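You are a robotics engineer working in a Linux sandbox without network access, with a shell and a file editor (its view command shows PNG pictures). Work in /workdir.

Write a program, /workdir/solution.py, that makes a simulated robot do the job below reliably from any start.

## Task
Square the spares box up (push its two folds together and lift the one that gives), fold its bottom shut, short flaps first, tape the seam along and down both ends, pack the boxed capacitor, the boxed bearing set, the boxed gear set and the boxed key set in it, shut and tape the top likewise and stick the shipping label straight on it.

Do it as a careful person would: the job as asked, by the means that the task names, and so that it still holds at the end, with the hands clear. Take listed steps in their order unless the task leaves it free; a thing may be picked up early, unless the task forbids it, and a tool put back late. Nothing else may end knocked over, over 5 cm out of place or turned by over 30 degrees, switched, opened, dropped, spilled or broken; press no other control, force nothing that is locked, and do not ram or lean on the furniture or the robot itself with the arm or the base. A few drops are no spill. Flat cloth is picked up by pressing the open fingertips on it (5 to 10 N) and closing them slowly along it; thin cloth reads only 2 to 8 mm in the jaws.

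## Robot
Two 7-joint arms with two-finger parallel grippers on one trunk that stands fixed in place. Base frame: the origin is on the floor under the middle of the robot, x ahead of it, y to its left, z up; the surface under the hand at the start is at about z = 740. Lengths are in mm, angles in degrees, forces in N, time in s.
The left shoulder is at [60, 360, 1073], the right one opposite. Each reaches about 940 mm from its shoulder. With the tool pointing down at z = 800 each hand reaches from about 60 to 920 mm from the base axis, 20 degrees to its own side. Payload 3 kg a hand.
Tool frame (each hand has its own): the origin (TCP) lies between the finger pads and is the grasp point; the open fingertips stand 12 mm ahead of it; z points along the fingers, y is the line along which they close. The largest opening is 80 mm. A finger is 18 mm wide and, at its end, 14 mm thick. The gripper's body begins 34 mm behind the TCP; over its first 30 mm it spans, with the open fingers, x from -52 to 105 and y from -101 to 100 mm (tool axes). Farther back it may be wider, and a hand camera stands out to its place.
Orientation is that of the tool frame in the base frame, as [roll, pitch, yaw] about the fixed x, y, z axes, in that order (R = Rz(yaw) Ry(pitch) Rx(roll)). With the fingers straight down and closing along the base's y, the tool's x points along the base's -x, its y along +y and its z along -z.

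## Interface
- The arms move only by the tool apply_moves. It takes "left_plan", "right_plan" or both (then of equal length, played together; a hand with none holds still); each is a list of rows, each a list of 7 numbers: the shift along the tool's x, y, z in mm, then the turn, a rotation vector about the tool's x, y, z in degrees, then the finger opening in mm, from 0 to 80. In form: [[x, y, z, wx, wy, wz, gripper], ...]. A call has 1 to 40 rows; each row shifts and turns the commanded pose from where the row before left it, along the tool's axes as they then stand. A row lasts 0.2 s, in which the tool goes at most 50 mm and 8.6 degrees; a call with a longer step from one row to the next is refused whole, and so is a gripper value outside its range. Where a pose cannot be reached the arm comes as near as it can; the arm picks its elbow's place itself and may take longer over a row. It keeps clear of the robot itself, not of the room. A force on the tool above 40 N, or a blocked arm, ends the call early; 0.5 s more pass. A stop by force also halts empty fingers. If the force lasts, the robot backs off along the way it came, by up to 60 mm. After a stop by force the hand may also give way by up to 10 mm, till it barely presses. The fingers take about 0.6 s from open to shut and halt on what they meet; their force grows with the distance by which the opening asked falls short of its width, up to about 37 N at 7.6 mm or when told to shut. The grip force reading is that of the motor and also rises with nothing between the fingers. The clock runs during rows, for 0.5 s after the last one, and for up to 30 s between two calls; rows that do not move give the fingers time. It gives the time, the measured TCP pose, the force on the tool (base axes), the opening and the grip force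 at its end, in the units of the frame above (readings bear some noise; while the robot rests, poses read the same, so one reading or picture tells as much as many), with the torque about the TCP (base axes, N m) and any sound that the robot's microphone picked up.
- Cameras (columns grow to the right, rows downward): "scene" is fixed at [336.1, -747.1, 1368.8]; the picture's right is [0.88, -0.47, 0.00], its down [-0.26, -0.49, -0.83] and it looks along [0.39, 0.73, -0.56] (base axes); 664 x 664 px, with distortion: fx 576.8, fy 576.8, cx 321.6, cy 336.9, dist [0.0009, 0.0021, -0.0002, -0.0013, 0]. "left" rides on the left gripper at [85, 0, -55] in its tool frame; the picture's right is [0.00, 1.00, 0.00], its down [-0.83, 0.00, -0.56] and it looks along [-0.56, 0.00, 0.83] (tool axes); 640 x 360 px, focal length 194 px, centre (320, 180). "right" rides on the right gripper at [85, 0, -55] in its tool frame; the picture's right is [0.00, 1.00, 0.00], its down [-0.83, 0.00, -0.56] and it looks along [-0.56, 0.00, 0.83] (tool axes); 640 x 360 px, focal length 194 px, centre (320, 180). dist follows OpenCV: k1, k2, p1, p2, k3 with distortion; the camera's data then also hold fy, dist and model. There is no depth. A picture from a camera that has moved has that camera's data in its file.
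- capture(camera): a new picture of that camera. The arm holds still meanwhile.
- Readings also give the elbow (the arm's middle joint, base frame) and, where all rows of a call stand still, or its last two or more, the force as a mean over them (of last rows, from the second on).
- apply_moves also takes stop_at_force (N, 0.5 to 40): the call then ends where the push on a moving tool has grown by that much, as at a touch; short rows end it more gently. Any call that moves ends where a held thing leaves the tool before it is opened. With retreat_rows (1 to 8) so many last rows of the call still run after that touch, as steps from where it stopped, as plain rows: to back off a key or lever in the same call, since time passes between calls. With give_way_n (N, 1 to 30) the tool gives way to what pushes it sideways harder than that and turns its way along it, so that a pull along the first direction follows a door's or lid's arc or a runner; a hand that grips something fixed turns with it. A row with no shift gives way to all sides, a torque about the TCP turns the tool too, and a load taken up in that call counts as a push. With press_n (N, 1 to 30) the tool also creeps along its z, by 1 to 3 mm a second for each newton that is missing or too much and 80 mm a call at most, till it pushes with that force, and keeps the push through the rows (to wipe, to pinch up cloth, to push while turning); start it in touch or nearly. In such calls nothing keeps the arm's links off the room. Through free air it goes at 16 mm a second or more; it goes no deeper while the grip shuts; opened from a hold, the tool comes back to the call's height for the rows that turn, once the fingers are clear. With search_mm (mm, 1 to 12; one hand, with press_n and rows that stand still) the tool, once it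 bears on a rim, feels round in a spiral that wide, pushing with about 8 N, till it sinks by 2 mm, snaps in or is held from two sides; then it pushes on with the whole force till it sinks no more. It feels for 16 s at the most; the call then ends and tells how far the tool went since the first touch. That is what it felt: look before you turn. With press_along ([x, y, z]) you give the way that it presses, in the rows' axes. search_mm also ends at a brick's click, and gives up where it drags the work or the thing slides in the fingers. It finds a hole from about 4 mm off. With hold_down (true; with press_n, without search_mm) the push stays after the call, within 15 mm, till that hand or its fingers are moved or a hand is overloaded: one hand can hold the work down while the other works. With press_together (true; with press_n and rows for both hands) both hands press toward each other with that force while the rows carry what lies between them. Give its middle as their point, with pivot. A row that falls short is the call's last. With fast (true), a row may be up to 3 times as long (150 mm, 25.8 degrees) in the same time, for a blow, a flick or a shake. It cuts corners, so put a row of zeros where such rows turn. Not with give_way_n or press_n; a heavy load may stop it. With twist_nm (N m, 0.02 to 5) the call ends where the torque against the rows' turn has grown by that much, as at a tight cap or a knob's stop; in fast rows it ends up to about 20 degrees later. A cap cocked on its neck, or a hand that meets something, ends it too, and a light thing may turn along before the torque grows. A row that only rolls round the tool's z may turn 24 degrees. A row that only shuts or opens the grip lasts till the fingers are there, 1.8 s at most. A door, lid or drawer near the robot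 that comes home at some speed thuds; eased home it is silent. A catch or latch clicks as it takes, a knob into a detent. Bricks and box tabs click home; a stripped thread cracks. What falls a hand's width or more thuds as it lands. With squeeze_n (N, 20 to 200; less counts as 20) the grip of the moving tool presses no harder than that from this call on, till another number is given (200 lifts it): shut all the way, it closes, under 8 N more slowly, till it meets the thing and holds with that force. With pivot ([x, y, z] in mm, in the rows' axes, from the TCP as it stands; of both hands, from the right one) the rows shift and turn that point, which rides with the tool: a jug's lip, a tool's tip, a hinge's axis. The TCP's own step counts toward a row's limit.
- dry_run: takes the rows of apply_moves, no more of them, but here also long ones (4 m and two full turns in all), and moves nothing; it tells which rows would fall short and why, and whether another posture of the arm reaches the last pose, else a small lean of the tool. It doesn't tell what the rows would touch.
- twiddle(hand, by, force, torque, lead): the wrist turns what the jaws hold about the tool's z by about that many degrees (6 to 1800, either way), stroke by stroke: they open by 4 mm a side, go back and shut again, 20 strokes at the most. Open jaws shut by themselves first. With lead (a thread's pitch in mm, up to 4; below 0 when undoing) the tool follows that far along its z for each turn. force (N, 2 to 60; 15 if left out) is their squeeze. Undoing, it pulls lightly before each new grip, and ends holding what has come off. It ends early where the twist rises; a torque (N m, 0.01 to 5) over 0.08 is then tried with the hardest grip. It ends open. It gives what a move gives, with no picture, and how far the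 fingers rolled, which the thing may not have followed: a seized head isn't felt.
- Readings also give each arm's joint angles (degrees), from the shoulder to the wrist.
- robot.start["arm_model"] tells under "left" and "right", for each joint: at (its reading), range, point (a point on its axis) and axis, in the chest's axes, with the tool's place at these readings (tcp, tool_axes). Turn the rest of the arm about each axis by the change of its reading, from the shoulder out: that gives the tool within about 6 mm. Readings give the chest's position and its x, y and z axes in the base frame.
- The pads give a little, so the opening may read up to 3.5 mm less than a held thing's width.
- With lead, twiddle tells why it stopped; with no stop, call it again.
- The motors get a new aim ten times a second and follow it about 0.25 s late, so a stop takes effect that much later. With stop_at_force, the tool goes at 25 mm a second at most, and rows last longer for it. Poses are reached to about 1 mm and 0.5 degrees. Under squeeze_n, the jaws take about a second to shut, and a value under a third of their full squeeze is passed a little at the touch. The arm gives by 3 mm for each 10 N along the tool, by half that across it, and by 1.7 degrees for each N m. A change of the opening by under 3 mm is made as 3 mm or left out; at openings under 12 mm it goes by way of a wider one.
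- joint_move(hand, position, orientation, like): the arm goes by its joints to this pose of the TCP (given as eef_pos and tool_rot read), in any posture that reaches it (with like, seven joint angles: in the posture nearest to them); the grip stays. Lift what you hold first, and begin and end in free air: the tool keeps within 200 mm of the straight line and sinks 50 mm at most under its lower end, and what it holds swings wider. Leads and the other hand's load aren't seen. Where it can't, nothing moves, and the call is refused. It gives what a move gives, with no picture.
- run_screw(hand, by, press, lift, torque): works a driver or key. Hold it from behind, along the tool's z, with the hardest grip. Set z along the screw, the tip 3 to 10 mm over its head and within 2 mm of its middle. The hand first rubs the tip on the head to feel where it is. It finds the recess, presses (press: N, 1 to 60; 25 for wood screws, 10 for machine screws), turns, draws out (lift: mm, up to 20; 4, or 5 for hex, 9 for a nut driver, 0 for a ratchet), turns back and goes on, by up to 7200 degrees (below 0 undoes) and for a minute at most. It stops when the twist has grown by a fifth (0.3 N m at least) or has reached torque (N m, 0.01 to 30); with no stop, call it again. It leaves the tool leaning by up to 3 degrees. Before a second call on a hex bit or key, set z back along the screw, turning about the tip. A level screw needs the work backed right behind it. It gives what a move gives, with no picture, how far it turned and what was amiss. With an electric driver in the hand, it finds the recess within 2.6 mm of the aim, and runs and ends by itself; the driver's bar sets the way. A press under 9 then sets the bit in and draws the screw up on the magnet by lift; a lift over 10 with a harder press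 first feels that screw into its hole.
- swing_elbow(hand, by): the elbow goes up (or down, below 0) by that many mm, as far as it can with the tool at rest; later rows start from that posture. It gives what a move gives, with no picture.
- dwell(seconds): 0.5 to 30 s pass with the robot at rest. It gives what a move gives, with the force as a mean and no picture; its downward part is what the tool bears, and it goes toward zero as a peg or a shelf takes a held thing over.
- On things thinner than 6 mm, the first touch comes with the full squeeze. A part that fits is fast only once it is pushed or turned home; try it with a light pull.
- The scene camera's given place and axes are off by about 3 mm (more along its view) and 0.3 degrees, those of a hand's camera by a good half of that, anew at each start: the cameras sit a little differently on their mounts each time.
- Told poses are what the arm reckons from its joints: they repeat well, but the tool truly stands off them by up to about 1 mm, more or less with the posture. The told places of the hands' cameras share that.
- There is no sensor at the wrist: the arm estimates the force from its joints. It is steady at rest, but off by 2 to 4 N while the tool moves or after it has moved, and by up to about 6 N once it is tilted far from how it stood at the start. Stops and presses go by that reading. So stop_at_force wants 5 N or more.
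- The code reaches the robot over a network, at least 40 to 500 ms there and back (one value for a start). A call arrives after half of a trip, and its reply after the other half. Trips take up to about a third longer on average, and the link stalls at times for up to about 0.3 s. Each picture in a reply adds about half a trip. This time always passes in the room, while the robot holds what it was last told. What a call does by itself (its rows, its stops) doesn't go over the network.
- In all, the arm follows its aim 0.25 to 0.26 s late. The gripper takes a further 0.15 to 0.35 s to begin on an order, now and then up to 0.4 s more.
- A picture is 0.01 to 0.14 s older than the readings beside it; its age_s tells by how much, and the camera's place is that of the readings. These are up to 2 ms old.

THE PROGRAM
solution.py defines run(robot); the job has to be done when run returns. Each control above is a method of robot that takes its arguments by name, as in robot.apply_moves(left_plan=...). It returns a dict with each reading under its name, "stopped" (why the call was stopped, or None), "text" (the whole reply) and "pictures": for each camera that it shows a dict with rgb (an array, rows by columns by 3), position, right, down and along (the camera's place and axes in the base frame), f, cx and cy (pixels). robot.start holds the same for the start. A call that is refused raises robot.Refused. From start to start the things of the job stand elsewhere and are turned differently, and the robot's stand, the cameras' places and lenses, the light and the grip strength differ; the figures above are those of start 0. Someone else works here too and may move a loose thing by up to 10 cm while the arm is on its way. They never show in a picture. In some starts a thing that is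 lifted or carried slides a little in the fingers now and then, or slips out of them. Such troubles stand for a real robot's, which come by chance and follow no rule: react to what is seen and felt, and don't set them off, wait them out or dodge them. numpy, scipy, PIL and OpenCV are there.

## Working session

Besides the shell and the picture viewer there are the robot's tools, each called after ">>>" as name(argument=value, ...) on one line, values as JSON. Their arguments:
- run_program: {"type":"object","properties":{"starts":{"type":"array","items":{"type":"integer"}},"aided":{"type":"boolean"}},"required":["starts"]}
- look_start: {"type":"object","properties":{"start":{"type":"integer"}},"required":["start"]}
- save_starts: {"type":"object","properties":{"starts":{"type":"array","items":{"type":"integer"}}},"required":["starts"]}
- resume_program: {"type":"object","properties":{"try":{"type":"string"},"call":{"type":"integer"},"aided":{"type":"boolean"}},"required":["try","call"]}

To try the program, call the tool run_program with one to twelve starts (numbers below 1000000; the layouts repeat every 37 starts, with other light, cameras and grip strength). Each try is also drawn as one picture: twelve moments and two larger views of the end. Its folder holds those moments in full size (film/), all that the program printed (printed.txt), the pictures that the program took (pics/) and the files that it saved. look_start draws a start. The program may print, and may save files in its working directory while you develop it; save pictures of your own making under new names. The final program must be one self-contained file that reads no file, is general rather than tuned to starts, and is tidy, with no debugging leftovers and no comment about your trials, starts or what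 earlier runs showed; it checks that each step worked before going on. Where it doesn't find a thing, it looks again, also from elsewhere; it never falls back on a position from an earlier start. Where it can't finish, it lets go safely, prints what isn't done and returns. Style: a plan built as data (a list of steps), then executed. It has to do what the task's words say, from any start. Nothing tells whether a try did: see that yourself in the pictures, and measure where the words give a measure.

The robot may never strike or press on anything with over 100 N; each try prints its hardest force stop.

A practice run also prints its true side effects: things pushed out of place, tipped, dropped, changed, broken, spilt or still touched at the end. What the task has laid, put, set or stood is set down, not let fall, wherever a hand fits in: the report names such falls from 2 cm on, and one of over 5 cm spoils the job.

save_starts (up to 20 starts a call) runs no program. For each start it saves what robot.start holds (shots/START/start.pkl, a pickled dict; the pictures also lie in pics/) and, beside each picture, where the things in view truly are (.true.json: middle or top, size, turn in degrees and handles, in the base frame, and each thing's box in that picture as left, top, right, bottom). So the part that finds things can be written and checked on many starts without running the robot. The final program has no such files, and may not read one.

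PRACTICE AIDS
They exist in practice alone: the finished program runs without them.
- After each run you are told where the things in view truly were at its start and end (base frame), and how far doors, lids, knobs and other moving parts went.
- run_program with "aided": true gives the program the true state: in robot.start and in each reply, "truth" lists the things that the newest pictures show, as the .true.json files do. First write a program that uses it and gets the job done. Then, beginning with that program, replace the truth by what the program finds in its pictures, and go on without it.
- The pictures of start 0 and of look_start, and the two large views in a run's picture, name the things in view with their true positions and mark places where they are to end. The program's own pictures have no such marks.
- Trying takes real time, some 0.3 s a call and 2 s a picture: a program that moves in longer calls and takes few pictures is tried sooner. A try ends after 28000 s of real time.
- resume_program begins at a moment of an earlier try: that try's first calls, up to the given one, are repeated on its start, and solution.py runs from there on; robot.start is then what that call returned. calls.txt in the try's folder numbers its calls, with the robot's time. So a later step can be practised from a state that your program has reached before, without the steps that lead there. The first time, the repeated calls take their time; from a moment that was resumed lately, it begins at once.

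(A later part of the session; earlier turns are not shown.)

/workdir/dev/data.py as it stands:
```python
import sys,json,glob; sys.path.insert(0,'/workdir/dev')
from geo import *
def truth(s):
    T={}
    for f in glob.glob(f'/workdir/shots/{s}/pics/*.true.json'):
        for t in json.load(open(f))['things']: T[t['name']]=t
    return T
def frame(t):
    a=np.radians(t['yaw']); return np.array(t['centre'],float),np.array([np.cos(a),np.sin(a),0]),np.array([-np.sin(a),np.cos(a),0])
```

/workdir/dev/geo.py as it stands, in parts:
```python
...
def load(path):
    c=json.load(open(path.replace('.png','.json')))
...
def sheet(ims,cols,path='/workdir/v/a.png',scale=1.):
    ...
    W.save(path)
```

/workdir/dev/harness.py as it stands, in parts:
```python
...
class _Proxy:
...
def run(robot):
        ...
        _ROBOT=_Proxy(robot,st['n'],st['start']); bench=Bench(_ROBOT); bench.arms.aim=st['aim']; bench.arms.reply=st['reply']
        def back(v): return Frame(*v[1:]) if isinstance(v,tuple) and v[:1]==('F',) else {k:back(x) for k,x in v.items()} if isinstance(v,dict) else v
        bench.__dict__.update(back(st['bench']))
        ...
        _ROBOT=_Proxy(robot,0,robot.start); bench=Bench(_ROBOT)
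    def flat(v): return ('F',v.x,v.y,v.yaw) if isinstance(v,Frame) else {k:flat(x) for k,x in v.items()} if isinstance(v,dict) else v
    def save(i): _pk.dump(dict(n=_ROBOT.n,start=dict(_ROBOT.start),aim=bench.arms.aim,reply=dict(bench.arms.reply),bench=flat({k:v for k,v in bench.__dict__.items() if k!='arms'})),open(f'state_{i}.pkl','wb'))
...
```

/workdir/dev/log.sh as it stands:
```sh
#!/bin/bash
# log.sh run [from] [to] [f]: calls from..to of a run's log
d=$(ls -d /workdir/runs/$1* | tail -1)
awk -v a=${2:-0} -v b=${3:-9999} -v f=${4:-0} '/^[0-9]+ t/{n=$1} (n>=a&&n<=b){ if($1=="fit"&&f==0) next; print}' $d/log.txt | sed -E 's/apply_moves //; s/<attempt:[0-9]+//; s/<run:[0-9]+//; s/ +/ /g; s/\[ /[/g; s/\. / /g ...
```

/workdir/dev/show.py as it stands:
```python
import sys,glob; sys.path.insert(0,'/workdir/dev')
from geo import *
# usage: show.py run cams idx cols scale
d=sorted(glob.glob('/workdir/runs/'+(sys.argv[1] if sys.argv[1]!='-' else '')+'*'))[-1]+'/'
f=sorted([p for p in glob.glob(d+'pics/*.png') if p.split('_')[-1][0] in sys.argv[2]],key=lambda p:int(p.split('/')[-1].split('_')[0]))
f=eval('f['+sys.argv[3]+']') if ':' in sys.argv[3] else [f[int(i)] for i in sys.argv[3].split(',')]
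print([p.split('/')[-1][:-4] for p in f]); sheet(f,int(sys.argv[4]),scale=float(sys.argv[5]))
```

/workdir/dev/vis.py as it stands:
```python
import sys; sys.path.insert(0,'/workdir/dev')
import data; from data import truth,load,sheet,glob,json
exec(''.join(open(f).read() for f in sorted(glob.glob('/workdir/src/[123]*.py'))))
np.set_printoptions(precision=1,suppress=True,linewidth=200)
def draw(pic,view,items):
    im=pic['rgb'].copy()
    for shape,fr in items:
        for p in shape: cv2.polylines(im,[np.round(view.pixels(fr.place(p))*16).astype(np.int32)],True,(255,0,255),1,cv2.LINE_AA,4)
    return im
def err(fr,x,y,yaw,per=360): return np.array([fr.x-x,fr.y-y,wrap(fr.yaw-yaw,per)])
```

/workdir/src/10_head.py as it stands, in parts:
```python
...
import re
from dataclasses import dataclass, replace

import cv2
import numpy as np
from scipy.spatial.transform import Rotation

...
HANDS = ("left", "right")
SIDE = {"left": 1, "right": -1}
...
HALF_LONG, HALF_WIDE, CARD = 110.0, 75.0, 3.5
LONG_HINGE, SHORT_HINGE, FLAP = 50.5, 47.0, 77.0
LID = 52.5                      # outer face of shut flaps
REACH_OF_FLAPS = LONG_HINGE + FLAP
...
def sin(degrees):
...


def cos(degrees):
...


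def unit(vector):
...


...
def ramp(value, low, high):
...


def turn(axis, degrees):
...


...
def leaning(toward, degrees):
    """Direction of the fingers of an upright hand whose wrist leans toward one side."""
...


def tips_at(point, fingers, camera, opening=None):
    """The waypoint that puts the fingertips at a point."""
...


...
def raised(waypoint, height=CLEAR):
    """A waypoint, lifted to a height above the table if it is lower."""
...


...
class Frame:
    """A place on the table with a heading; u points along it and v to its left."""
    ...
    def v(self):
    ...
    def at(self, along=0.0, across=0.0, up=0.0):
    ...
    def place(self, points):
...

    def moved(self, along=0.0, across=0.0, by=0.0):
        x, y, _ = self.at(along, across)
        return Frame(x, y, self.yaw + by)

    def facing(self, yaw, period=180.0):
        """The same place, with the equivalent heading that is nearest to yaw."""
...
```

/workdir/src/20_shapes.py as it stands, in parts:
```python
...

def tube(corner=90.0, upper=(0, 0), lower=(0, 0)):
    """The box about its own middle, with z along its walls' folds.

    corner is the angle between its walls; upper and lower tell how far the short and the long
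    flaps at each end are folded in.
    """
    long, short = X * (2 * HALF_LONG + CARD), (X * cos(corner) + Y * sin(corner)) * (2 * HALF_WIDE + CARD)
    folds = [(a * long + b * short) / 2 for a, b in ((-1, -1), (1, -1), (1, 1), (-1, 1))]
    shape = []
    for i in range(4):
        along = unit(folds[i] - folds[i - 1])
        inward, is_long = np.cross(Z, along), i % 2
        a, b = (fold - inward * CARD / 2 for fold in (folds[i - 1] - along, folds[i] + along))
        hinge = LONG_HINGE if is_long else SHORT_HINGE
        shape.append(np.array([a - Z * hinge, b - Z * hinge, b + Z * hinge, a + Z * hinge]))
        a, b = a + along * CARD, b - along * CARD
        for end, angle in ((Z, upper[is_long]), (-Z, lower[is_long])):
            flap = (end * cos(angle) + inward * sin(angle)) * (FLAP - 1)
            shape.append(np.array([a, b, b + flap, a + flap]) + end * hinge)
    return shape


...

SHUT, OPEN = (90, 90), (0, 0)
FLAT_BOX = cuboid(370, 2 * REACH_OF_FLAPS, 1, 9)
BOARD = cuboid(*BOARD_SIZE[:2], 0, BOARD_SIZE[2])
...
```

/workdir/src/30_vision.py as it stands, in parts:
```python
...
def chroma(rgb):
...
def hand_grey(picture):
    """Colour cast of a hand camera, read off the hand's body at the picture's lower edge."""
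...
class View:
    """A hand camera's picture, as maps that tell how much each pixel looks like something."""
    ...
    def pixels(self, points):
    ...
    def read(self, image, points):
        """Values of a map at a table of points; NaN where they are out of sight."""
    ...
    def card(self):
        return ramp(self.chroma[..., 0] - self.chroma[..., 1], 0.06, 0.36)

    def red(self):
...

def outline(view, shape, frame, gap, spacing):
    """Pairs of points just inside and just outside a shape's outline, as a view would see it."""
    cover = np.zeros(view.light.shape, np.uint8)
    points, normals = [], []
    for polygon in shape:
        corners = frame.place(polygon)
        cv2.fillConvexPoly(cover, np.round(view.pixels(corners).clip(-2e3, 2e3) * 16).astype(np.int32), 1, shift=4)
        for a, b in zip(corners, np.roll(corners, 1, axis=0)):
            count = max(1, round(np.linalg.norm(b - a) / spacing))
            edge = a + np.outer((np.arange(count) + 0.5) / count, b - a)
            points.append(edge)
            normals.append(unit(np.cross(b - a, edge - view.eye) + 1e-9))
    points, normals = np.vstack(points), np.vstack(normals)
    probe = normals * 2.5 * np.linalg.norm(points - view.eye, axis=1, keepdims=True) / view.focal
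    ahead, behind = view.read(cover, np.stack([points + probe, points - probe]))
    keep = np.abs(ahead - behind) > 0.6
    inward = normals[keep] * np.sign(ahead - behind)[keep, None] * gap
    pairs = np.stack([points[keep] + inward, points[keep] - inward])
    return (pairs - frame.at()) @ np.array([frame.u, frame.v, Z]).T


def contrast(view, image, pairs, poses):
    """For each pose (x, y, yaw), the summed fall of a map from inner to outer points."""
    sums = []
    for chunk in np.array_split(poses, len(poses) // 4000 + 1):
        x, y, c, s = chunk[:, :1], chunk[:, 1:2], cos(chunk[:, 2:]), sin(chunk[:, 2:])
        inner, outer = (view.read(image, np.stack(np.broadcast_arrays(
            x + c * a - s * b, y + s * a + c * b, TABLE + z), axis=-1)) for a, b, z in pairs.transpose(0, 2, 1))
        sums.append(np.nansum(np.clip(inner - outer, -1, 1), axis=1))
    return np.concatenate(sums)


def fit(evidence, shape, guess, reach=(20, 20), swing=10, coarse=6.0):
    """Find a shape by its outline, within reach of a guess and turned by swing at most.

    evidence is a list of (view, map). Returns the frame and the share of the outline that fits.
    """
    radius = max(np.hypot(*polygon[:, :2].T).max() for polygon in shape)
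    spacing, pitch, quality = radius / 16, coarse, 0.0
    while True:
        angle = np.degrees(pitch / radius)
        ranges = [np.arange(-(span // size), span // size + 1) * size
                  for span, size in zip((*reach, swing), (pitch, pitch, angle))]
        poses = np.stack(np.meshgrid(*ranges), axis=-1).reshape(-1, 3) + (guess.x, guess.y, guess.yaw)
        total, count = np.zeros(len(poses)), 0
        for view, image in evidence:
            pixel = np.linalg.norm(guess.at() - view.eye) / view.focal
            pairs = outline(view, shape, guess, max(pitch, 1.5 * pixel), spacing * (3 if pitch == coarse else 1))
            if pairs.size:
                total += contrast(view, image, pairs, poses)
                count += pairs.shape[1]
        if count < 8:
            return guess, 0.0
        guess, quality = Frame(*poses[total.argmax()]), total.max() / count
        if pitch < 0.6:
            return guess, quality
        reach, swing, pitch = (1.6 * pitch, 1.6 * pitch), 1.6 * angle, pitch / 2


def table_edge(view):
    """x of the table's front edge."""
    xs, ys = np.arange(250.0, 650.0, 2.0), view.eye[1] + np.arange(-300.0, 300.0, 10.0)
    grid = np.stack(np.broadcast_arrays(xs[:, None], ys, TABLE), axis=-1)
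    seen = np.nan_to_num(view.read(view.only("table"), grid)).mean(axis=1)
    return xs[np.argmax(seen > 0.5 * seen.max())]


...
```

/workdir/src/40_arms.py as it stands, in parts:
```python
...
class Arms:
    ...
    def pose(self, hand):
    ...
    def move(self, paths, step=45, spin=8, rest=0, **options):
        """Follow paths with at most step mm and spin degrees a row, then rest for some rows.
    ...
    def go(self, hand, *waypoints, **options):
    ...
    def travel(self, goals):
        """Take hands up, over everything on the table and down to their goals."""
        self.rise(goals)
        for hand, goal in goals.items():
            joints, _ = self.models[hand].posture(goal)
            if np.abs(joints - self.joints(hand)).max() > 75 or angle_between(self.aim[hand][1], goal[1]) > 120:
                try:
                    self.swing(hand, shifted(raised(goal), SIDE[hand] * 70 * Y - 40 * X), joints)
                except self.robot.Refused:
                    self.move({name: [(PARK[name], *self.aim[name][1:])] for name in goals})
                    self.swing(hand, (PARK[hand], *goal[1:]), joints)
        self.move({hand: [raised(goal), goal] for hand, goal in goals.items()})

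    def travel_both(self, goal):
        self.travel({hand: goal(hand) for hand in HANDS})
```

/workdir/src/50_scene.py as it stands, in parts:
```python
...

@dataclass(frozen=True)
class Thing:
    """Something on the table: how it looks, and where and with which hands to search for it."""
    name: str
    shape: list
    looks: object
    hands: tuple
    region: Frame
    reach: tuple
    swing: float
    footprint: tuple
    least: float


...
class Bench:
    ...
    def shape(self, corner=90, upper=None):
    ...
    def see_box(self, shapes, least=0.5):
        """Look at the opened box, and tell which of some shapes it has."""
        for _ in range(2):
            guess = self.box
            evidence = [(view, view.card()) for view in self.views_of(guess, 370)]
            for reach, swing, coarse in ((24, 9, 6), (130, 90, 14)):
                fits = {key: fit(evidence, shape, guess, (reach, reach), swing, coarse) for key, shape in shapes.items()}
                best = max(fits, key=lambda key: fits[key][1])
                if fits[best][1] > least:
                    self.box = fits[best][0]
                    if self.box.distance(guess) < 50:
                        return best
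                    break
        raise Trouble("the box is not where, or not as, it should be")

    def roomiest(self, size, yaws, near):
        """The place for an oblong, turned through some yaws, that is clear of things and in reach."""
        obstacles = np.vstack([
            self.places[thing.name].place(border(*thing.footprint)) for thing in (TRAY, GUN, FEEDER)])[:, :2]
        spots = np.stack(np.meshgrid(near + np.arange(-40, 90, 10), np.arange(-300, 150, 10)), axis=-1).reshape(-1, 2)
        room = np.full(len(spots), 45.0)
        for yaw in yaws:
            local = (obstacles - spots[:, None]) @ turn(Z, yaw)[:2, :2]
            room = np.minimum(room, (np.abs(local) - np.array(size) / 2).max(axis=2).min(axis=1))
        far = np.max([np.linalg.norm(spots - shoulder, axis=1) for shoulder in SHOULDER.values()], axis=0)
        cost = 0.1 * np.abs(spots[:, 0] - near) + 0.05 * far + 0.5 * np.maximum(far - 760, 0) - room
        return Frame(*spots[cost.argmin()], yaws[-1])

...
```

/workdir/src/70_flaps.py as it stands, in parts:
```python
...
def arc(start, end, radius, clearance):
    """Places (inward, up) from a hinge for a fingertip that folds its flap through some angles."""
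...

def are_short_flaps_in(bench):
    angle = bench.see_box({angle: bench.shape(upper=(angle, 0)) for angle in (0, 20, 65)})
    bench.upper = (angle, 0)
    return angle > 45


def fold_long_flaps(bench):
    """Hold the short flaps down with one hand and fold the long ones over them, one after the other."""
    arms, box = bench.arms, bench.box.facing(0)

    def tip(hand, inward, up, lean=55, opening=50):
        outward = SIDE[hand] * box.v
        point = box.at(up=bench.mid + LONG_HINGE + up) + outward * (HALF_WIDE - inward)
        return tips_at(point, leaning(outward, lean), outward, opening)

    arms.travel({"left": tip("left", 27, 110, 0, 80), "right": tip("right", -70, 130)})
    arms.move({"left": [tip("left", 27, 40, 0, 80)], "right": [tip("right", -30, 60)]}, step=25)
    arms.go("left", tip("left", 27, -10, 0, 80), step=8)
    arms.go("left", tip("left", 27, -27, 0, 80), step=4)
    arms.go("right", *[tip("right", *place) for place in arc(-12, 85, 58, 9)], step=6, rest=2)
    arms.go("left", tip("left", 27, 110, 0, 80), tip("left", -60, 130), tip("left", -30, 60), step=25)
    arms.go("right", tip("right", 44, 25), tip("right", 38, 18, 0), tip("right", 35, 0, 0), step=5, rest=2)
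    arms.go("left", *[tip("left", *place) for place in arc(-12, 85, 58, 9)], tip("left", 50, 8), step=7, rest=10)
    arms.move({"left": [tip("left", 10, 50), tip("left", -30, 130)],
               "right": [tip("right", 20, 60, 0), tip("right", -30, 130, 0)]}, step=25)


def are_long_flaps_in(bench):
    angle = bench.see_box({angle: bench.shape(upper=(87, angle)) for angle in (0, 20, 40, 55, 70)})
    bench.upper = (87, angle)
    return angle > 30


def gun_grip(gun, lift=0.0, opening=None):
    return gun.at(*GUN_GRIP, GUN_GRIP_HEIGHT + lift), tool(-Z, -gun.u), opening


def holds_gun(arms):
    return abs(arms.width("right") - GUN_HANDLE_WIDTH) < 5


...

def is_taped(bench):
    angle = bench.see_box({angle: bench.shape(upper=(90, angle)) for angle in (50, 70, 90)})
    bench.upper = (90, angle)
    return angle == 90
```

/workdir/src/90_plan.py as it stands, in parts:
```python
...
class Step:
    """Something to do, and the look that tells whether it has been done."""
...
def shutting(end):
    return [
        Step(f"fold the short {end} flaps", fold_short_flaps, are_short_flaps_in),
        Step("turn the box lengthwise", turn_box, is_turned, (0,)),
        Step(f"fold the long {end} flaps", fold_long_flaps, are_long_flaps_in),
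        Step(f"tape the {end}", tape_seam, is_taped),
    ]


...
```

View /workdir/v/a.png

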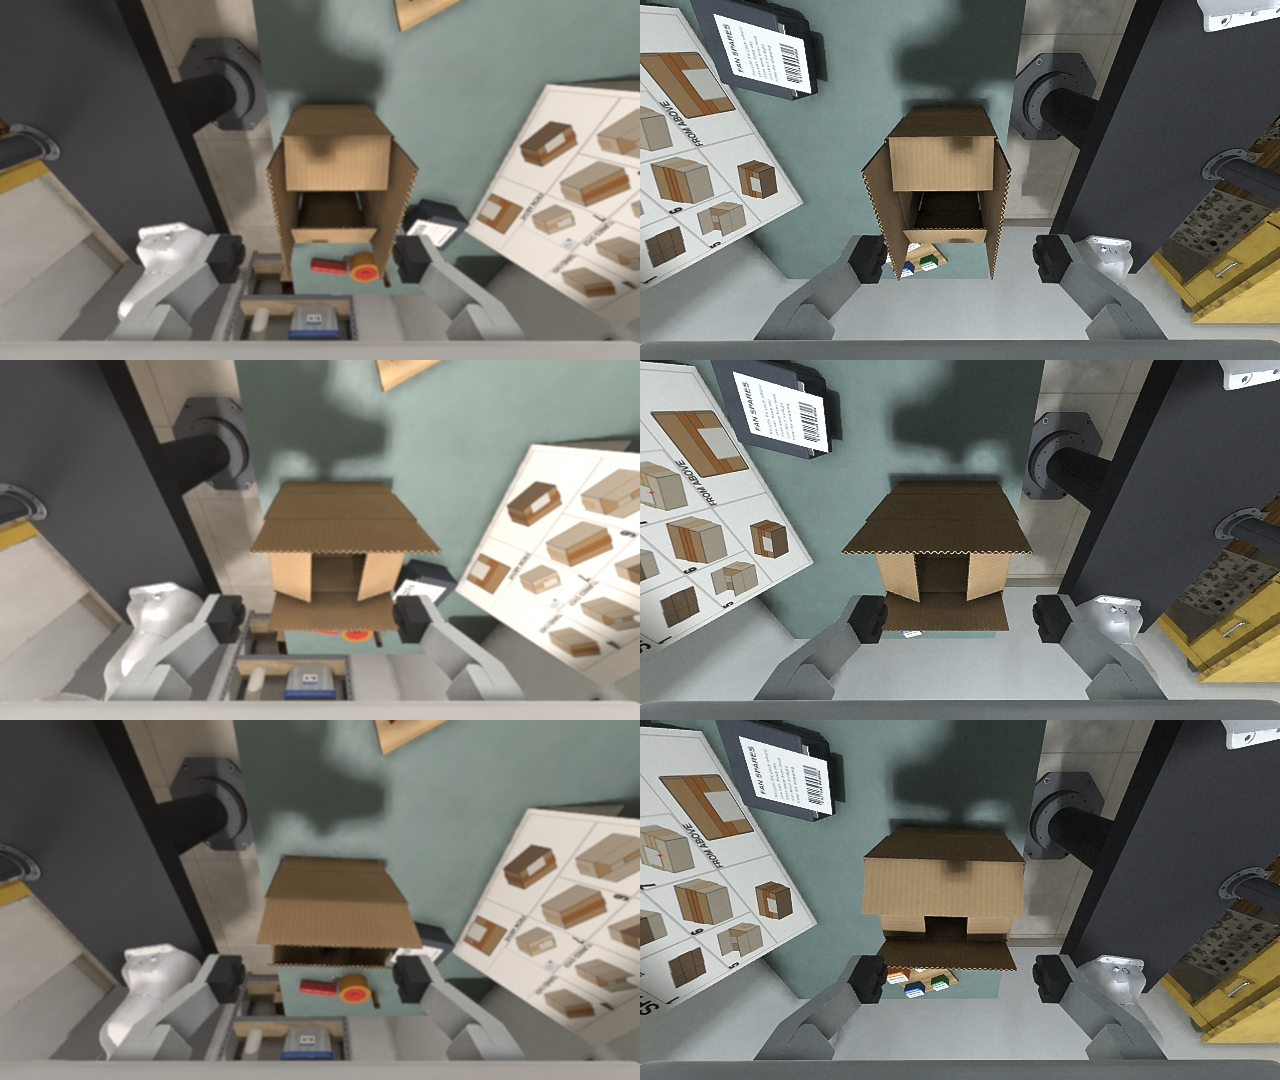

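```bash
cd /workdir && python3 - <<'EOF'
import re
def sub(p,a,b):
    p='/workdir/src/'+p; s=open(p).read(); assert a in s,(p,a); open(p,'w').write(s.replace(a,b))
sub('20_shapes.py','''def tube(corner=90.0, upper=(0, 0), lower=(0, 0)):
    """The box about its own middle, with z along its walls' folds.

    corner is the angle between its walls; upper and lower tell how far the short and the long
    flaps at each end are folded in.
    """''','''@dataclass(frozen=True)
class Flaps:
    """How far the flaps at one end are folded in: the short ones, the long one at -v and that at +v."""
    short: float = 0
    right: float = 0
    left: float = 0


OPEN, SHUT = Flaps(), Flaps(90, 90, 90)


def tube(corner=90.0, upper=OPEN, lower=OPEN):
    """The box about its own middle, with z along its folds; corner is the angle between its walls."""''')
sub('20_shapes.py','''    for i in range(4):
        along = unit(folds[i] - folds[i - 1])
        inward, is_long = np.cross(Z, along), i % 2
''','''    for i, name in enumerate(("short", "right", "short", "left")):
        along = unit(folds[i] - folds[i - 1])
        inward = np.cross(Z, along)
''')
sub('20_shapes.py',"hinge = LONG_HINGE if is_long else SHORT_HINGE",'hinge = SHORT_HINGE if name == "short" else LONG_HINGE')
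sub('20_shapes.py',"((Z, upper[is_long]), (-Z, lower[is_long]))","((Z, getattr(upper, name)), (-Z, getattr(lower, name)))")
sub('20_shapes.py',"SHUT, OPEN = (90, 90), (0, 0)\n","")
sub('40_arms.py','''        self.move({hand: [raised(goal), goal] for hand, goal in goals.items()})
''','''        self.move({hand: [raised(goal), goal] for hand, goal in goals.items()})
        self.aim.update({hand: (self.pose(hand)[0], *self.aim[hand][1:]) for hand in goals})
''')
sub('50_scene.py','''    def roomiest(''','''    def see_flaps(self, **choices):
        """Look at the box, and tell at which of some angles the named upper flaps stand."""
        states = [replace(self.upper, **dict.fromkeys(choices, angle)) for angle in next(iter(choices.values()))]
        self.upper = self.see_box({state: self.shape(upper=state) for state in states})
        return self.upper

    def roomiest(''')
p='/workdir/src/70_flaps.py'; s=open(p).read()
i=s.index('def are_short_flaps_in'); j=s.index('def gun_grip')
s=s[:i]+'''def are_short_flaps_in(bench):
    return bench.see_flaps(["short"], (0, 20, 65)) > 45


def long_flap_tip(bench, hand, inward, up, lean=55, opening=50):
    """The waypoint of a hand at a place (inward, up) from the hinge of the long flap on its side."""
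    outward = SIDE[hand] * bench.box.v
    point = bench.box.at(up=bench.mid + LONG_HINGE + up) + outward * (HALF_WIDE - inward)
    return tips_at(point, leaning(outward, lean), outward, opening)


def fold_right_flap(bench):
    """Hold both short flaps down with the open left hand and fold the first long flap over them."""
    arms, left, right = bench.arms, *(partial(long_flap_tip, bench, hand) for hand in HANDS)
    arms.travel({"left": left(27, 110, 0, 80), "right": right(-70, 130)})
    arms.move({"left": [left(27, 40, 0, 80)], "right": [right(-36, 60)]}, step=25)
    arms.go("left", left(27, -10, 0, 80), step=8)
    arms.go("left", left(27, -27, 0, 80), step=4)
    arms.go("right", *[right(*place) for place in arc(-15, 85, 58, 9)], step=6, rest=2)
    arms.go("left", left(27, 110, 0, 80), step=25)
    arms.go("right", right(10, 50), right(-30, 130), step=25)


def is_right_flap_in(bench):
    bench.upper = replace(bench.upper, short=87)
    return bench.see_flaps(["right"], (0, 20, 50)) > 35


def fold_left_flap(bench):
    """Hold the box by pressing the first long flap shut, and fold the second one."""
    arms, left, right = bench.arms, *(partial(long_flap_tip, bench, hand) for hand in HANDS)
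    arms.travel({"left": left(-70, 130), "right": right(35, 110, 0)})
    arms.move({"left": [left(-36, 60)], "right": [right(35, 45, 0)]}, step=25)
    arms.go("right", right(35, 12, 0), step=8)
    arms.go("right", right(35, -3, 0), step=3, rest=2)
    arms.go("left", *[left(*place) for place in arc(-15, 85, 58, 9)], left(50, 8), step=6, rest=10)
    arms.move({"left": [left(10, 50), left(-30, 130)], "right": [right(20, 60, 0), right(-30, 130, 0)]}, step=25)


def is_left_flap_in(bench):
    return bench.see_flaps(["left"], (0, 20, 50)) > 35


'''+s[j:]
s=s[:s.index('def is_taped')]+'''def is_taped(bench):
    return bench.see_flaps(["right", "left"], (50, 70, 90)) == 90


'''
open(p,'w').write(s)
sub('50_scene.py','''    def see_flaps(self, **choices):
        """Look at the box, and tell at which of some angles the named upper flaps stand."""
        states = [replace(self.upper, **dict.fromkeys(choices, angle)) for angle in next(iter(choices.values()))]
        self.upper = self.see_box({state: self.shape(upper=state) for state in states})
        return self.upper
''','''    def see_flaps(self, names, angles):
        """Look at the box, and tell at which of some angles the named upper flaps stand."""
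        states = {angle: replace(self.upper, **dict.fromkeys(names, angle)) for angle in angles}
        angle = self.see_box({angle: self.shape(upper=state) for angle, state in states.items()})
        self.upper = states[angle]
        return angle
''')
sub('50_scene.py','''                    self.box = fits[best][0]
''','''                    self.box = fits[best][0].facing(guess.yaw, 360)
''')
sub('10_head.py','from dataclasses import dataclass, replace\n','from dataclasses import dataclass, replace\nfrom functools import partial\n')
sub('90_plan.py','''        Step(f"fold the long {end} flaps", fold_long_flaps, are_long_flaps_in),
''','''        Step(f"fold the first long {end} flap", fold_right_flap, is_right_flap_in),
        Step(f"fold the second long {end} flap", fold_left_flap, is_left_flap_in),
''')
p='/workdir/dev/harness.py'; s=open(p).read()
s=s.replace("def back(v): return Frame(*v[1:]) if isinstance(v,tuple) and v[:1]==('F',) else","def back(v): return Frame(*v[1:]) if isinstance(v,tuple) and v[:1]==('F',) else Flaps(*v[1:]) if isinstance(v,tuple) and v[:1]==('P',) else Flaps(v[0],v[1],v[1]) if isinstance(v,tuple) and len(v)==2 else")
s=s.replace("if isinstance(v,Frame) else {k:flat","if isinstance(v,Frame) else ('P',v.short,v.right,v.left) if isinstance(v,Flaps) else {k:flat")
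open(p,'w').write(s)
EOF
dev/build.sh dev 99 1 044 6
```

```text
resume 044_start8 call 84
```

>>> resume_program(try="044_start8", call=84, aided=true)

```text
start 8: the program ran to its end; ended at 232 s after 11 calls; force stops 0; side effects: none; picture: runs/045_start8/film.png
truly, at the start (base frame, mm): spares box middle [531.0, 21.0, 742.0], turned 9.0 degrees; boxed capacitor middle [698.0, 417.0, 767.0], turned -157.0 degrees; spares box inside top [538.0, -24.0, 818.0], turned 9.0 degrees; boxed bearing set middle [604.0, 377.0, 766.0], turned -152.0 degrees; boxed gear set middle [742.0, 321.0, 769.0], turned -162.0 degrees; boxed key set middle [652.0, 273.0, 765.0], turned -145.0 degrees; shipping label middle [790.0, -232.0, 815.0], turned -105.0 degrees; spares box front bottom flap middle [545.0, -67.0, 742.0], turned to 0.0 degrees (shut 90.0, open 0.0); spares box left bottom flap middle [509.0, -69.0, 748.0], turned to 0.0 degrees (shut 90.0, open 0.0); spares box back bottom flap middle [693.0, -45.0, 751.0], turned to 0.0 degrees (shut 90.0, open 0.0); spares box right bottom flap middle [727.0, -36.0, 744.0], turned to -0.0 degrees (shut 90.0, open 0.0); spares box left wall middle [497.0, 15.0, 748.0], turned to 2.0 degrees (shut 90.0, open 0.0); label feeder middle [815.0, -239.0, 777.0], turned -105.0 degrees; spares box back wall middle [680.0, 43.0, 751.0], turned to 178.0 degrees (shut 90.0, open 0.0); picking board middle [677.0, 346.0, 746.0], turned -154.0 degrees; spares box left top flap middle [484.0, 99.0, 748.0], turned to 0.0 degrees (shut 90.0, open 0.0)
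truly, at the end (base frame, mm): spares box middle [549.0, -99.0, 866.0], turned 0.0 degrees; boxed capacitor middle [698.0, 417.0, 767.0], turned -157.0 degrees; spares box inside top [549.0, -22.0, 911.0], turned 0.0 degrees; shipping label middle [790.0, -232.0, 815.0], turned -105.0 degrees; spares box back bottom flap middle [555.0, 54.0, 955.0], turned to 1.1 degrees (shut 90.0, open 0.0); spares box front bottom flap middle [549.0, -72.0, 945.0], turned to 44.2 degrees (shut 90.0, open 0.0); spares box left bottom flap middle [478.0, -23.0, 914.0], turned to 88.4 degrees (shut 90.0, open 0.0); spares box right bottom flap middle [626.0, -22.0, 917.0], turned to 84.3 degrees (shut 90.0, open 0.0); spares box back wall middle [555.0, 54.0, 866.0], turned to 92.2 degrees (shut 90.0, open 0.0); spares box left wall middle [440.0, -21.0, 866.0], turned to 87.8 degrees (shut 90.0, open 0.0); spares box back top flap middle [555.0, 54.0, 778.0], turned to 1.2 degrees (shut 90.0, open 0.0); spares box front top flap middle [549.0, -98.0, 778.0], turned to 1.3 degrees (shut 90.0, open 0.0); spares box left top flap middle [440.0, -21.0, 782.0], turned to 0.3 degrees (shut 90.0, open 0.0); spares box right top flap middle [664.0, -23.0, 782.0], turned to -0.0 degrees (shut 90.0, open 0.0)
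truly, parts that move: spares box front bottom flap turns from 90 (shut) to 0 (open) degrees: 0 at the start, -0.9 to 82.9 on the way, 44.2 at the end; spares box left bottom flap turns from 90 (shut) to 0 (open) degrees: 0 at the start, -1.5 to 114.7 on the way, 88.4 at the end; spares box back bottom flap turns from 90 (shut) to 0 (open) degrees: 0 at the start, -0.5 to 3.8 on the way, 1.1 at the end; spares box right bottom flap turns from 90 (shut) to 0 (open) degrees: -0 at the start, -1.3 to 115 on the way, 84.3 at the end; spares box left wall turns from 90 (shut) to 0 (open) degrees: 2 at the start, 2 to 90.8 on the way, 87.8 at the end; spares box back wall turns from 90 (shut) to 0 (open) degrees: 178 at the start, 89.2 to 178 on the way, 92.2 at the end; spares box left top flap turns from 90 (shut) to 0 (open) degrees: 0 at the start, 0 to 0.3 on the way, 0.3 at the end; spares box right wall turns from 90 (shut) to 0 (open) degrees: 90.3 at the start, 87.8 to 90.8 on the way, 87.8 at the end
6@84 fold the first t231 err [-0.1  0.2 -2.5] z126 tilt90 cor 90/87.8 B[88.4, 84.3, 44.2, 1.1] T[0.3, -0.0, 1.3, 1.2]
FAILED
```

```bash
cd /workdir && dev/log.sh 045 84 97 1; python3 dev/show.py 045 lr -2: 2 1
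```

```text
85 t209.9 travel:545<fold_right_flap:936 | l [552.5 19.6 1039 ] F[-2 -0.5 -0.9] w79.9 | r [547.4 -182.5 1053.7] F[2.9 -2.8 -1.8] w50.0
86 t211.7 fold_right_flap:937 | l [552.6 20.4 968.9] F[-0.5 -0.6 0.7] w79.9 | r [548.6 -148.5 983.6] F[2.5 -2.2 -1.5] w50.0
87 t214.0 fold_right_flap:938 | l [552.4 21 919.3] F[-0.7 0.3 1.8] w79.9 | r [548.8 -148.6 983.4] F[3.4 -2.9 -2 ] w50.0
88 t216.0 fold_right_flap:939 | l [553.2 20.8 904.8] F[1.3 1.3 7.2] w79.9 | r [548.8 -148.7 983.4] F[3.4 -2.8 -2 ] w50.0
89 t222.3 fold_right_flap:940 | l [553.2 21.5 903.1] F[-1.5 0.1 3.2] w79.9 | r [551.7 -55.4 939.4] F[1.7 -3 3.8] w50.0
90 t224.5 fold_right_flap:941 | l [552.7 21.5 1038.9] F[-1.5 0 -2.1] w79.9 | r [551.7 -55.4 939.1] F[3.6 -2.8 3.4] w50.0
91 t226.9 fold_right_flap:942 | l [552.7 21.5 1038.4] F[-3 -0.2 -2.5] w79.9 | r [548.4 -142.9 1052.9] F[2.8 -2.7 -3.7] w50.0
92 t228.1 rise:522<travel:536<travel_both:549 | l [552.4 21.7 1060.4] F[-1.8 0.2 -1.7] w79.9 | r [549.4 -143.4 1059.4] F[3.2 -2.4 -3.1] w50.0
93 t230.8 travel:545<travel_both:549<views_of:599 | l [526.5 98.1 1109.5] F[-0.4 -0.9 1.1] w79.9 | r [526.8 -153.2 1109.5] F[0.2 -0.6 -0.7] w79.9
94 t230.8 capture look:464<views_of:601<see_box:651 left
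95 t230.8 capture look:464<views_of:601<see_box:651 right
 fit [551.9 -22.1 -2.2] q0.60
 fit [551.9 -21.8 -2.5] q0.62
 fit [551.9 -22.5 -3 ] q0.62
['124_left', '125_right']
```

View /workdir/v/a.png

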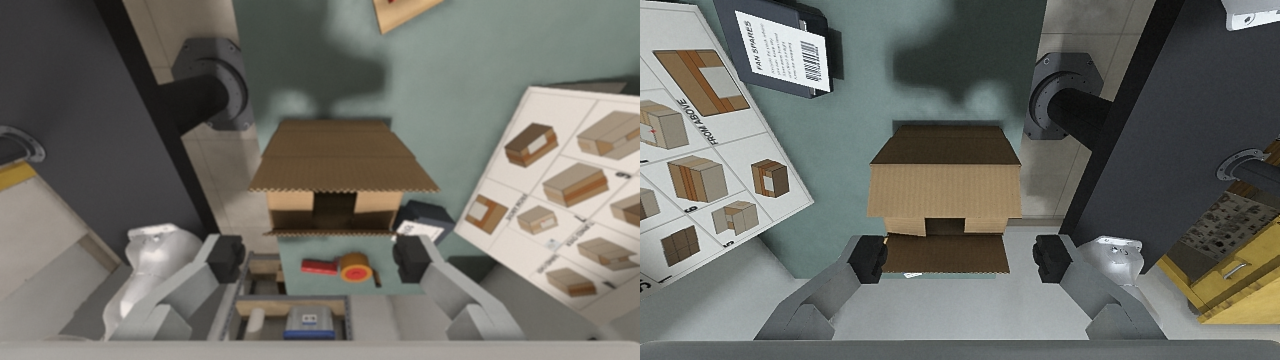

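```bash
cd /workdir && cat > v/t3.py <<'EOF'
import sys; sys.path.insert(0,'/workdir/dev')
from vis import *
np.set_printoptions(precision=2)
for f,pts in(('runs/045_start8/pics/124_left.png',[(330,135),(330,170),(285,205),(330,205),(330,228),(320,267),(343,267),(356,267),(400,10),(470,60),(330,90),(220,170),(540,220)]),('runs/045_start8/pics/125_right.png',[(300,140),(300,190),(300,255),(300,225),(300,90),(400,160),(430,200)])):
    P=load(f); g=hand_grey(P); v=View(P,g,80); print(g)
    for x,y in pts: print((x,y),P['rgb'][y,x],v.chroma[y-1:y+2,x-1:x+2].mean((0,1)),v.light[y,x].round(2))
EOF
python3 v/t3.py
```

```text
[ 0.03 -0.03]
(330, 135) [90 71 48] [ 0.19 -0.33] 4.31
(330, 170) [99 77 53] [ 0.21 -0.33] 4.38
(285, 205) [180 145 107] [ 0.18 -0.26] 5.0
(330, 205) [33 27 16] [ 0.15 -0.4 ] 3.39
(330, 228) [45 33 21] [ 0.24 -0.37] 3.64
(320, 267) [112  36  31] [ 0.99 -0.1 ] 4.18
(343, 267) [116  72  29] [ 0.41 -0.73] 4.36
(356, 267) [191 110  56] [ 0.55 -0.58] 4.8
(400, 10) [203 169 127] [ 0.15 -0.24] 5.14
(470, 60) [134 145 137] [-0.11 -0.02] 4.96
(330, 90) [62 67 59] [-0.11 -0.08] 4.2
(220, 170) [99 91 80] [ 0.05 -0.09] 4.54
(540, 220) [185 161 137] [ 0.11 -0.12] 5.1
[-0.06  0.  ]
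(300, 140) [52 43 30] [ 0.22 -0.33] 3.82
(300, 190) [155 133 100] [ 0.21 -0.28] 4.88
(300, 255) [64 51 34] [ 0.27 -0.36] 3.98
(300, 225) [42 36 25] [ 0.2  -0.29] 3.65
(300, 90) [69 78 77] [-0.08 -0.03] 4.34
(400, 160) [97 96 88] [ 0.07 -0.08] 4.58
(430, 200) [108 107  96] [ 0.07 -0.09] 4.68
```

```bash
cd /workdir && python3 - <<'EOF'
def sub(p,a,b):
    p='/workdir/src/'+p; s=open(p).read(); assert a in s,(p,a); open(p,'w').write(s.replace(a,b))
sub('30_vision.py','''        return ramp(self.chroma[..., 0] - self.chroma[..., 1], 0.06, 0.36)
''','''        warmth = self.chroma[..., 0] - self.chroma[..., 1]
        return ramp(warmth, 0.06, 0.36) - ramp(warmth, 0.75, 1.0)
''')
EOF
cat >> dev/vis.py <<'EOF'
import pickle,os
def shots(run):
    """[(call, camera, picture, view, truth, line)] of a run"""
    d=glob.glob(f'/workdir/runs/{run}_*')[0]; L=open(d+'/log.txt').read().split('\n'); out=[]; w={'left':80,'right':80}; caps=[]
    for l in L:
        m=re.findall(r' w([-\d.]+)',l)
        if len(m)==2: w=dict(zip(HANDS,map(float,m)))
        if ' capture ' in l: caps.append((int(l.split()[0]),l.split()[-1],dict(w),l))
    f=sorted(glob.glob(d+'/pics/*.png'),key=lambda p:int(os.path.basename(p).split('_')[0])); f=[p for p in f if not os.path.basename(p).startswith('000')][-len(caps):]
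    S=pickle.load(open(sorted(glob.glob(d+'/state_*.pkl'))[0],'rb'))['start']
    for (n,c,w,l),p in zip(caps,f):
        assert c in p,(c,p); P=load(p); t=f'{d}/truth_{n}.pkl'
        out.append((n,c,P,View(P,hand_grey(S['pictures'][c]),w[c]) if c in HANDS else None,pickle.load(open(t,'rb')) if os.path.exists(t) else None,l))
    return out
def truebox(T):
    c=np.mean([T[w+' wall']['centre'] for w in('left','right')],axis=0); return Frame(c[0],c[1],T['spares box']['yaw']),c[2]-740
EOF
cat > v/t4.py <<'EOF'
import sys; sys.path.insert(0,'/workdir/dev')
from vis import *
S=shots('045'); ev=[(s[3],s[3].card()) for s in S[-2:]]; b,mid=truebox(S[-1][4])
for a in (0,20,35,50,70):
    sh=[p+Z*mid for p in tube(90,Flaps(87,a,0))]; f,q=fit(ev,sh,b,(24,24),9); print(a,err(f,b.x,b.y,b.yaw),round(q,2))
sh=[p+Z*mid for p in tube(87.8,Flaps(87,44,0))]; f,q=fit(ev,sh,b,(24,24),9); print(err(f,b.x,b.y,b.yaw),round(q,2))
ims=[]
for s,(v,m) in zip(S[-2:],ev):
    im=np.dstack([m*255]*3).astype(np.uint8); pr=outline(v,sh,f,3,10)
    for k,c in enumerate(((255,0,0),(0,200,0))):
        for p in v.pixels(f.place(pr[k])): cv2.circle(im,tuple(np.round(p).astype(int)),1,c,-1)
    im[v.hidden]//=2; im[v.hidden,2]=120; ims.append(im[90:300,180:460])
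sheet(ims,2,scale=2.2)
EOF
python3 v/t4.py
```

```text
0 [ 0.  0. -2.] 0.59
20 [ 0.   0.  -2.3] 0.63
35 [ 0.   0.  -2.7] 0.66
50 [ 0.  -0.4 -2.8] 0.62
70 [ 0.  -0.4 -2.8] 0.61
[ 0.4  2.2 -1.1] 0.74
```

View /workdir/v/a.png

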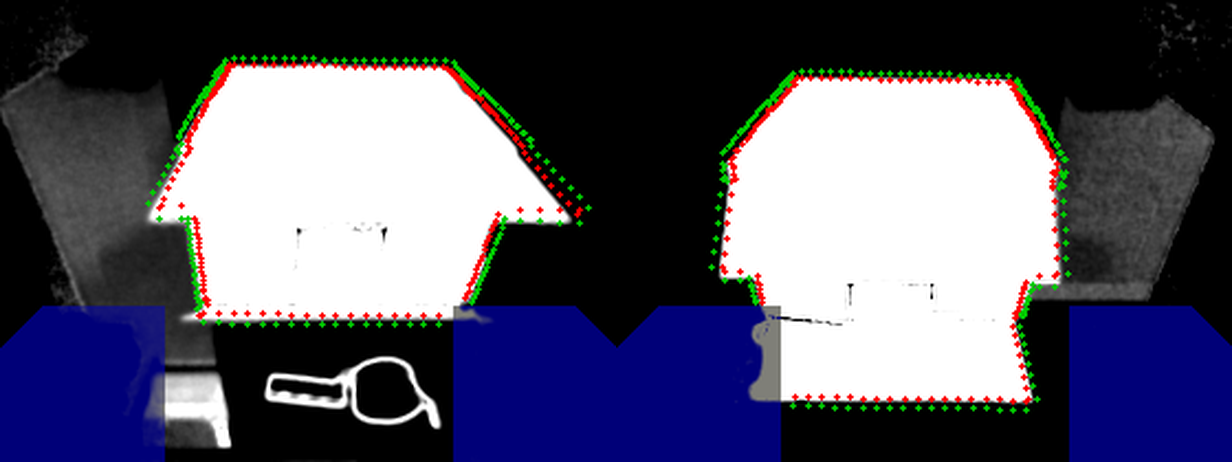

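```bash
cd /workdir && python3 - <<'EOF'
def sub(p,a,b):
    p='/workdir/src/'+p; s=open(p).read(); assert a in s,(p,a); open(p,'w').write(s.replace(a,b))
def cut(p,a,b,new):
    p='/workdir/src/'+p; s=open(p).read(); i=s.index(a); j=s.index(b,i) if b else len(s); open(p,'w').write(s[:i]+new+s[j:])
sub('10_head.py','from dataclasses import dataclass, replace\n','from dataclasses import astuple, dataclass, replace\n')
sub('10_head.py','from scipy.spatial','from scipy.ndimage import map_coordinates\nfrom scipy.optimize import least_squares\nfrom scipy.spatial')
cut('20_shapes.py','@dataclass(frozen=True)\nclass Flaps','FLAT_BOX =','''@dataclass(frozen=True)
class Form:
    """The angle between the box's walls, and how far its upper flaps are folded in.

    right is the long flap at -v, and left that at +v.
    """
    corner: float = 90.0
    short: float = 0.0
    right: float = 0.0
    left: float = 0.0


def tube(form, lower):
    """The box about its own middle, with z along its folds and its lower flaps at an angle."""
    long = X * (2 * HALF_LONG + CARD)
    short = (X * cos(form.corner) + Y * sin(form.corner)) * (2 * HALF_WIDE + CARD)
    folds = [(a * long + b * short) / 2 for a, b in ((-1, -1), (1, -1), (1, 1), (-1, 1))]
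    shape = []
    for i, upper in enumerate((form.short, form.right, form.short, form.left)):
        along = unit(folds[i] - folds[i - 1])
        inward, hinge = np.cross(Z, along), LONG_HINGE if i % 2 else SHORT_HINGE
        a, b = (fold - inward * CARD / 2 for fold in (folds[i - 1] - along, folds[i] + along))
        shape.append(np.array([a - Z * hinge, b - Z * hinge, b + Z * hinge, a + Z * hinge]))
        a, b = a + along * CARD, b - along * CARD
        for end, angle in ((Z, upper), (-Z, lower)):
            flap = (end * cos(angle) + inward * sin(angle)) * (FLAP - 1)
            shape.append(np.array([a, b, b + flap, a + flap]) + end * hinge)
    return shape


@dataclass(frozen=True)
class Stance:
    """How the opened box rests: its roll about u, and the angle of the flaps that are not watched."""
    roll: float
    lower: float

    def mid(self, form):
        """Height of the middle of its walls."""
        if self.roll:
            return (HALF_WIDE + CARD / 2) * sin(form.corner) + CARD / 2
        return LID if self.lower else REACH_OF_FLAPS - 1.5

    def shape(self, form):
        return [polygon @ turn(X, self.roll).T + Z * self.mid(form) for polygon in tube(form, self.lower)]


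LYING, BOTTOM_UP, UPRIGHT = Stance(90, 0), Stance(0, 0), Stance(0, 90)
''')
cut('30_vision.py','def outline(','def contrast(','''def edge_points(shape, spacing):
    """Points along all edges of a shape, and the directions of these edges."""
    starts = np.vstack(shape)
    edges = np.vstack([np.roll(polygon, 1, axis=0) for polygon in shape]) - starts
    counts = np.ceil(np.linalg.norm(edges, axis=1) / spacing).astype(int)
    shares = np.concatenate([(np.arange(count) + 0.5) / count for count in counts])
    starts, edges = np.repeat(starts, counts, axis=0), np.repeat(edges, counts, axis=0)
    return starts + edges * shares[:, None], edges


def outline(view, shape, frame, spacing):
    """Which edge points of a shape a view sees on its outline, and the way inward from them."""
    cover = np.zeros(view.light.shape, np.uint8)
    for polygon in shape:
        corners = view.pixels(frame.place(polygon)).clip(-2e3, 2e3)
        cv2.fillConvexPoly(cover, np.round(corners * 16).astype(np.int32), 1, shift=4)
    points, edges = edge_points(shape, spacing)
    rays = points - frame.local(view.eye)
    normals = unit(np.cross(edges, rays) + 1e-9)
    probe = normals * 2.0 * np.linalg.norm(rays, axis=1, keepdims=True) / view.focal
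    ahead, behind = view.read(cover, frame.place([points + probe, points - probe]))
    keep = np.abs(ahead - behind) > 0.6
    return keep, normals[keep] * np.sign(ahead - behind)[keep, None]


''')
sub('30_vision.py','''            pairs = outline(view, shape, guess, max(pitch, 1.5 * pixel), spacing * (3 if pitch == coarse else 1))
            if pairs.size:
                total += contrast(view, image, pairs, poses)
                count += pairs.shape[1]
''','''            spacing = radius / (6 if pitch == coarse else 16)
            keep, inward = outline(view, shape, guess, spacing)
            if keep.any():
                points, gap = edge_points(shape, spacing)[0][keep], inward * max(pitch, 2 * pixel)
                total += contrast(view, image, np.stack([points + gap, points - gap]), poses)
                count += keep.sum()
''')
sub('30_vision.py','''    spacing, pitch, quality = radius / 16, coarse, 0.0
''','''    pitch = coarse
''')
sub('30_vision.py','''        if pitch < 0.6:
''','''        if pitch < 2.5:
''')
sub('30_vision.py','''def table_edge(''','''def edge_distance(image):
    """For each pixel of a map, how many pixels it lies inside (or, below zero, outside) its patches."""
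    mask = (cv2.resize(image, None, fx=2, fy=2) > 0.5).astype(np.uint8)
    inside, outside = (cv2.distanceTransform(part, cv2.DIST_L2, 5) for part in (mask, 1 - mask))
    return cv2.resize(inside - outside - (mask - 0.5), None, fx=0.5, fy=0.5, interpolation=cv2.INTER_AREA) / 2


def refine(evidence, shape_of, frame, angles=(), spacing=9.0):
    """Settle a frame, and the angles that its shape depends on, on the edges in some maps.

    Returns both, and the share of the outline that then lies on an edge.
    """
    fields = [(view, edge_distance(image)) for view, image in evidence]
    first = values = np.array([*astuple(frame), *angles])

    def misses(values):
        points = Frame(*values[:3]).place(edge_points(shape_of(*values[3:]), spacing)[0])
        return np.concatenate([map_coordinates(field, view.pixels(points[keep]).T[::-1], order=1, mode="nearest")
                               for (view, field), keep in zip(fields, keeps)] + [(values - first) / 25])

    for _ in range(2):
        keeps = [outline(view, shape_of(*values[3:]), Frame(*values[:3]), spacing)[0] for view, _ in fields]
        values = least_squares(misses, values, loss="cauchy", f_scale=1.5, max_nfev=15,
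                               diff_step=0.1 / np.maximum(np.abs(values), 1e-3)).x
    return Frame(*values[:3]), values[3:], np.mean(np.exp(-(misses(values) / 2.5) ** 2))


def table_edge(''')
sub('10_head.py','''    def moved(''','''    def local(self, points):
        return (points - self.at()) @ np.array([self.u, self.v, Z]).T

    def moved(''')
EOF
cat > v/t4.py <<'EOF'
import sys,time; sys.path.insert(0,'/workdir/dev')
from vis import *
def go(S,stance,forms):
    ev=[(s[3],s[3].card()) for s in S]; T=S[-1][4]; b,mid=truebox(T); g=lambda n:T.get(n,{}).get('now')
    print(S[-1][0],'true',g('left wall'),[g(w+' bottom flap') for w in('left','front','back')])
    for form in forms:
        t=time.time(); f,q=fit(ev,stance.shape(form),b.moved(5,-7,3),(24,24),9); t1=time.time()
        f2,a,q2=refine(ev,lambda *a:stance.shape(Form(*a)),f,astuple(form)); print('  ',astuple(form),err(f,b.x,b.y,b.yaw),round(q,2),'->',err(f2,b.x,b.y,b.yaw),a,round(q2,2),'%.2f %.2f'%(t1-t,time.time()-t1))
S=shots('043'); d={s[0]:s for s in S+shots('044')}
go([d[38],d[39]],LYING,[Form(c) for c in(30,45,60)])
go([d[50],d[51]],BOTTOM_UP,[Form(c) for c in(50,65,80)])
go([d[62],d[63]],BOTTOM_UP,[Form(c) for c in(75,90)])
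go([d[71],d[72]],BOTTOM_UP,[Form(90,c) for c in(0,65)])
go([d[83],d[84]],BOTTOM_UP,[Form(90,c) for c in(0,65)])
go([d[96],d[97]],BOTTOM_UP,[Form(90,87,50,c) for c in(0,50)])
go(shots('045')[-2:],BOTTOM_UP,[Form(90,87,c) for c in(0,50)])
EOF
python3 v/t4.py
```

```text
39 true 51.8 [0.0, 0.1, 0.4]
   (30, 0.0, 0.0, 0.0) [-14.4 -20.1  -1. ] 0.3 -> [-3.3  2.3  0.3] [52.5  0.4  5.7  2.5] 0.86 0.04 0.18
   (45, 0.0, 0.0, 0.0) [-3.9 15.9  0.1] 0.5 -> [-3.4  2.3  0.3] [52.6  0.6 30.3  2.3] 0.85 0.03 0.17
   (60, 0.0, 0.0, 0.0) [-2.4 11.4  0.3] 0.46 -> [-3.4  2.4  0.3] [52.5  0.8 -5.3  2.8] 0.87 0.03 0.14
51 true 74.5 [0.0, 0.5, 0.2]
   (50, 0.0, 0.0, 0.0) [-14.5 -23.   -0.5] 0.34 -> [-1.5  1.3  0.1] [73.3  2.5  1.3  0.2] 0.62 0.04 0.17
   (65, 0.0, 0.0, 0.0) [-1.  10.   1.4] 0.5 -> [-0.9  2.5  0.4] [73.3  1.7  0.6  0.5] 0.74 0.04 0.15
   (80, 0.0, 0.0, 0.0) [-1.   1.  -1.6] 0.58 -> [-1.7  2.8  0.3] [72.8  2.   1.  -0.3] 0.73 0.05 0.13
63 true 90.3 [-1.5, -0.9, -0.3]
   (75, 0.0, 0.0, 0.0) [-2.5 17.5  0.8] 0.45 -> [0.2 2.6 0.2] [90.  47.3 -1.   0.6] 0.65 0.04 0.15
   (90, 0.0, 0.0, 0.0) [-1.   1.   0.5] 0.86 -> [-1.4  2.1  0.6] [89.4  0.7  0.2 -0. ] 0.74 0.05 0.13
72 true 90.5 [68.6, -0.9, -0.3]
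   (90, 0, 0.0, 0.0) [-1.   1.   1.1] 0.61 -> [0.9 3.2 1.1] [91.2 33.7 -1.8  1.5] 0.63 0.04 0.17
   (90, 65, 0.0, 0.0) [-1.   1.   0.5] 0.86 -> [0.9 3.2 1.2] [91.2 33.8 -1.7  1.6] 0.62 0.04 0.16
84 true 88.2 [68.5, -0.5, -0.4]
   (90, 0, 0.0, 0.0) [-1.   2.  -1.4] 0.74 -> [-1.3  0.9 -0.5] [89.5 17.6  2.1  0.7] 0.66 0.04 0.15
   (90, 65, 0.0, 0.0) [-1.   2.  -1.4] 0.88 -> [-0.9  1.1 -0.9] [88.7 65.   1.9  0.6] 0.75 0.04 0.13
97 true 90.3 [86.7, 50.9, 14.7]
   (90, 87, 50, 0) [ -1.2 -16.2  -0.7] 0.72 -> [ -0.8 -15.6  -0.8] [90.8 87.  50.8 15.7] 0.76 0.04 0.16
   (90, 87, 50, 50) [ -1.2 -17.7  -1.4] 0.67 -> [ -1.  -16.   -0.7] [90.9 87.  51.  75.2] 0.64 0.04 0.16
95 true 87.8 [88.4, 44.2, 1.1]
   (90, 87, 0, 0.0) [-1.  2. -2.] 0.71 -> [-1.   1.6 -1.9] [88.5 87.  13.7  2. ] 0.67 0.04 0.13
   (90, 87, 50, 0.0) [-1.   0.5 -1.4] 0.74 -> [-1.   1.4 -1.6] [88.6 74.9 44.5  1.9] 0.76 0.04 0.13
```

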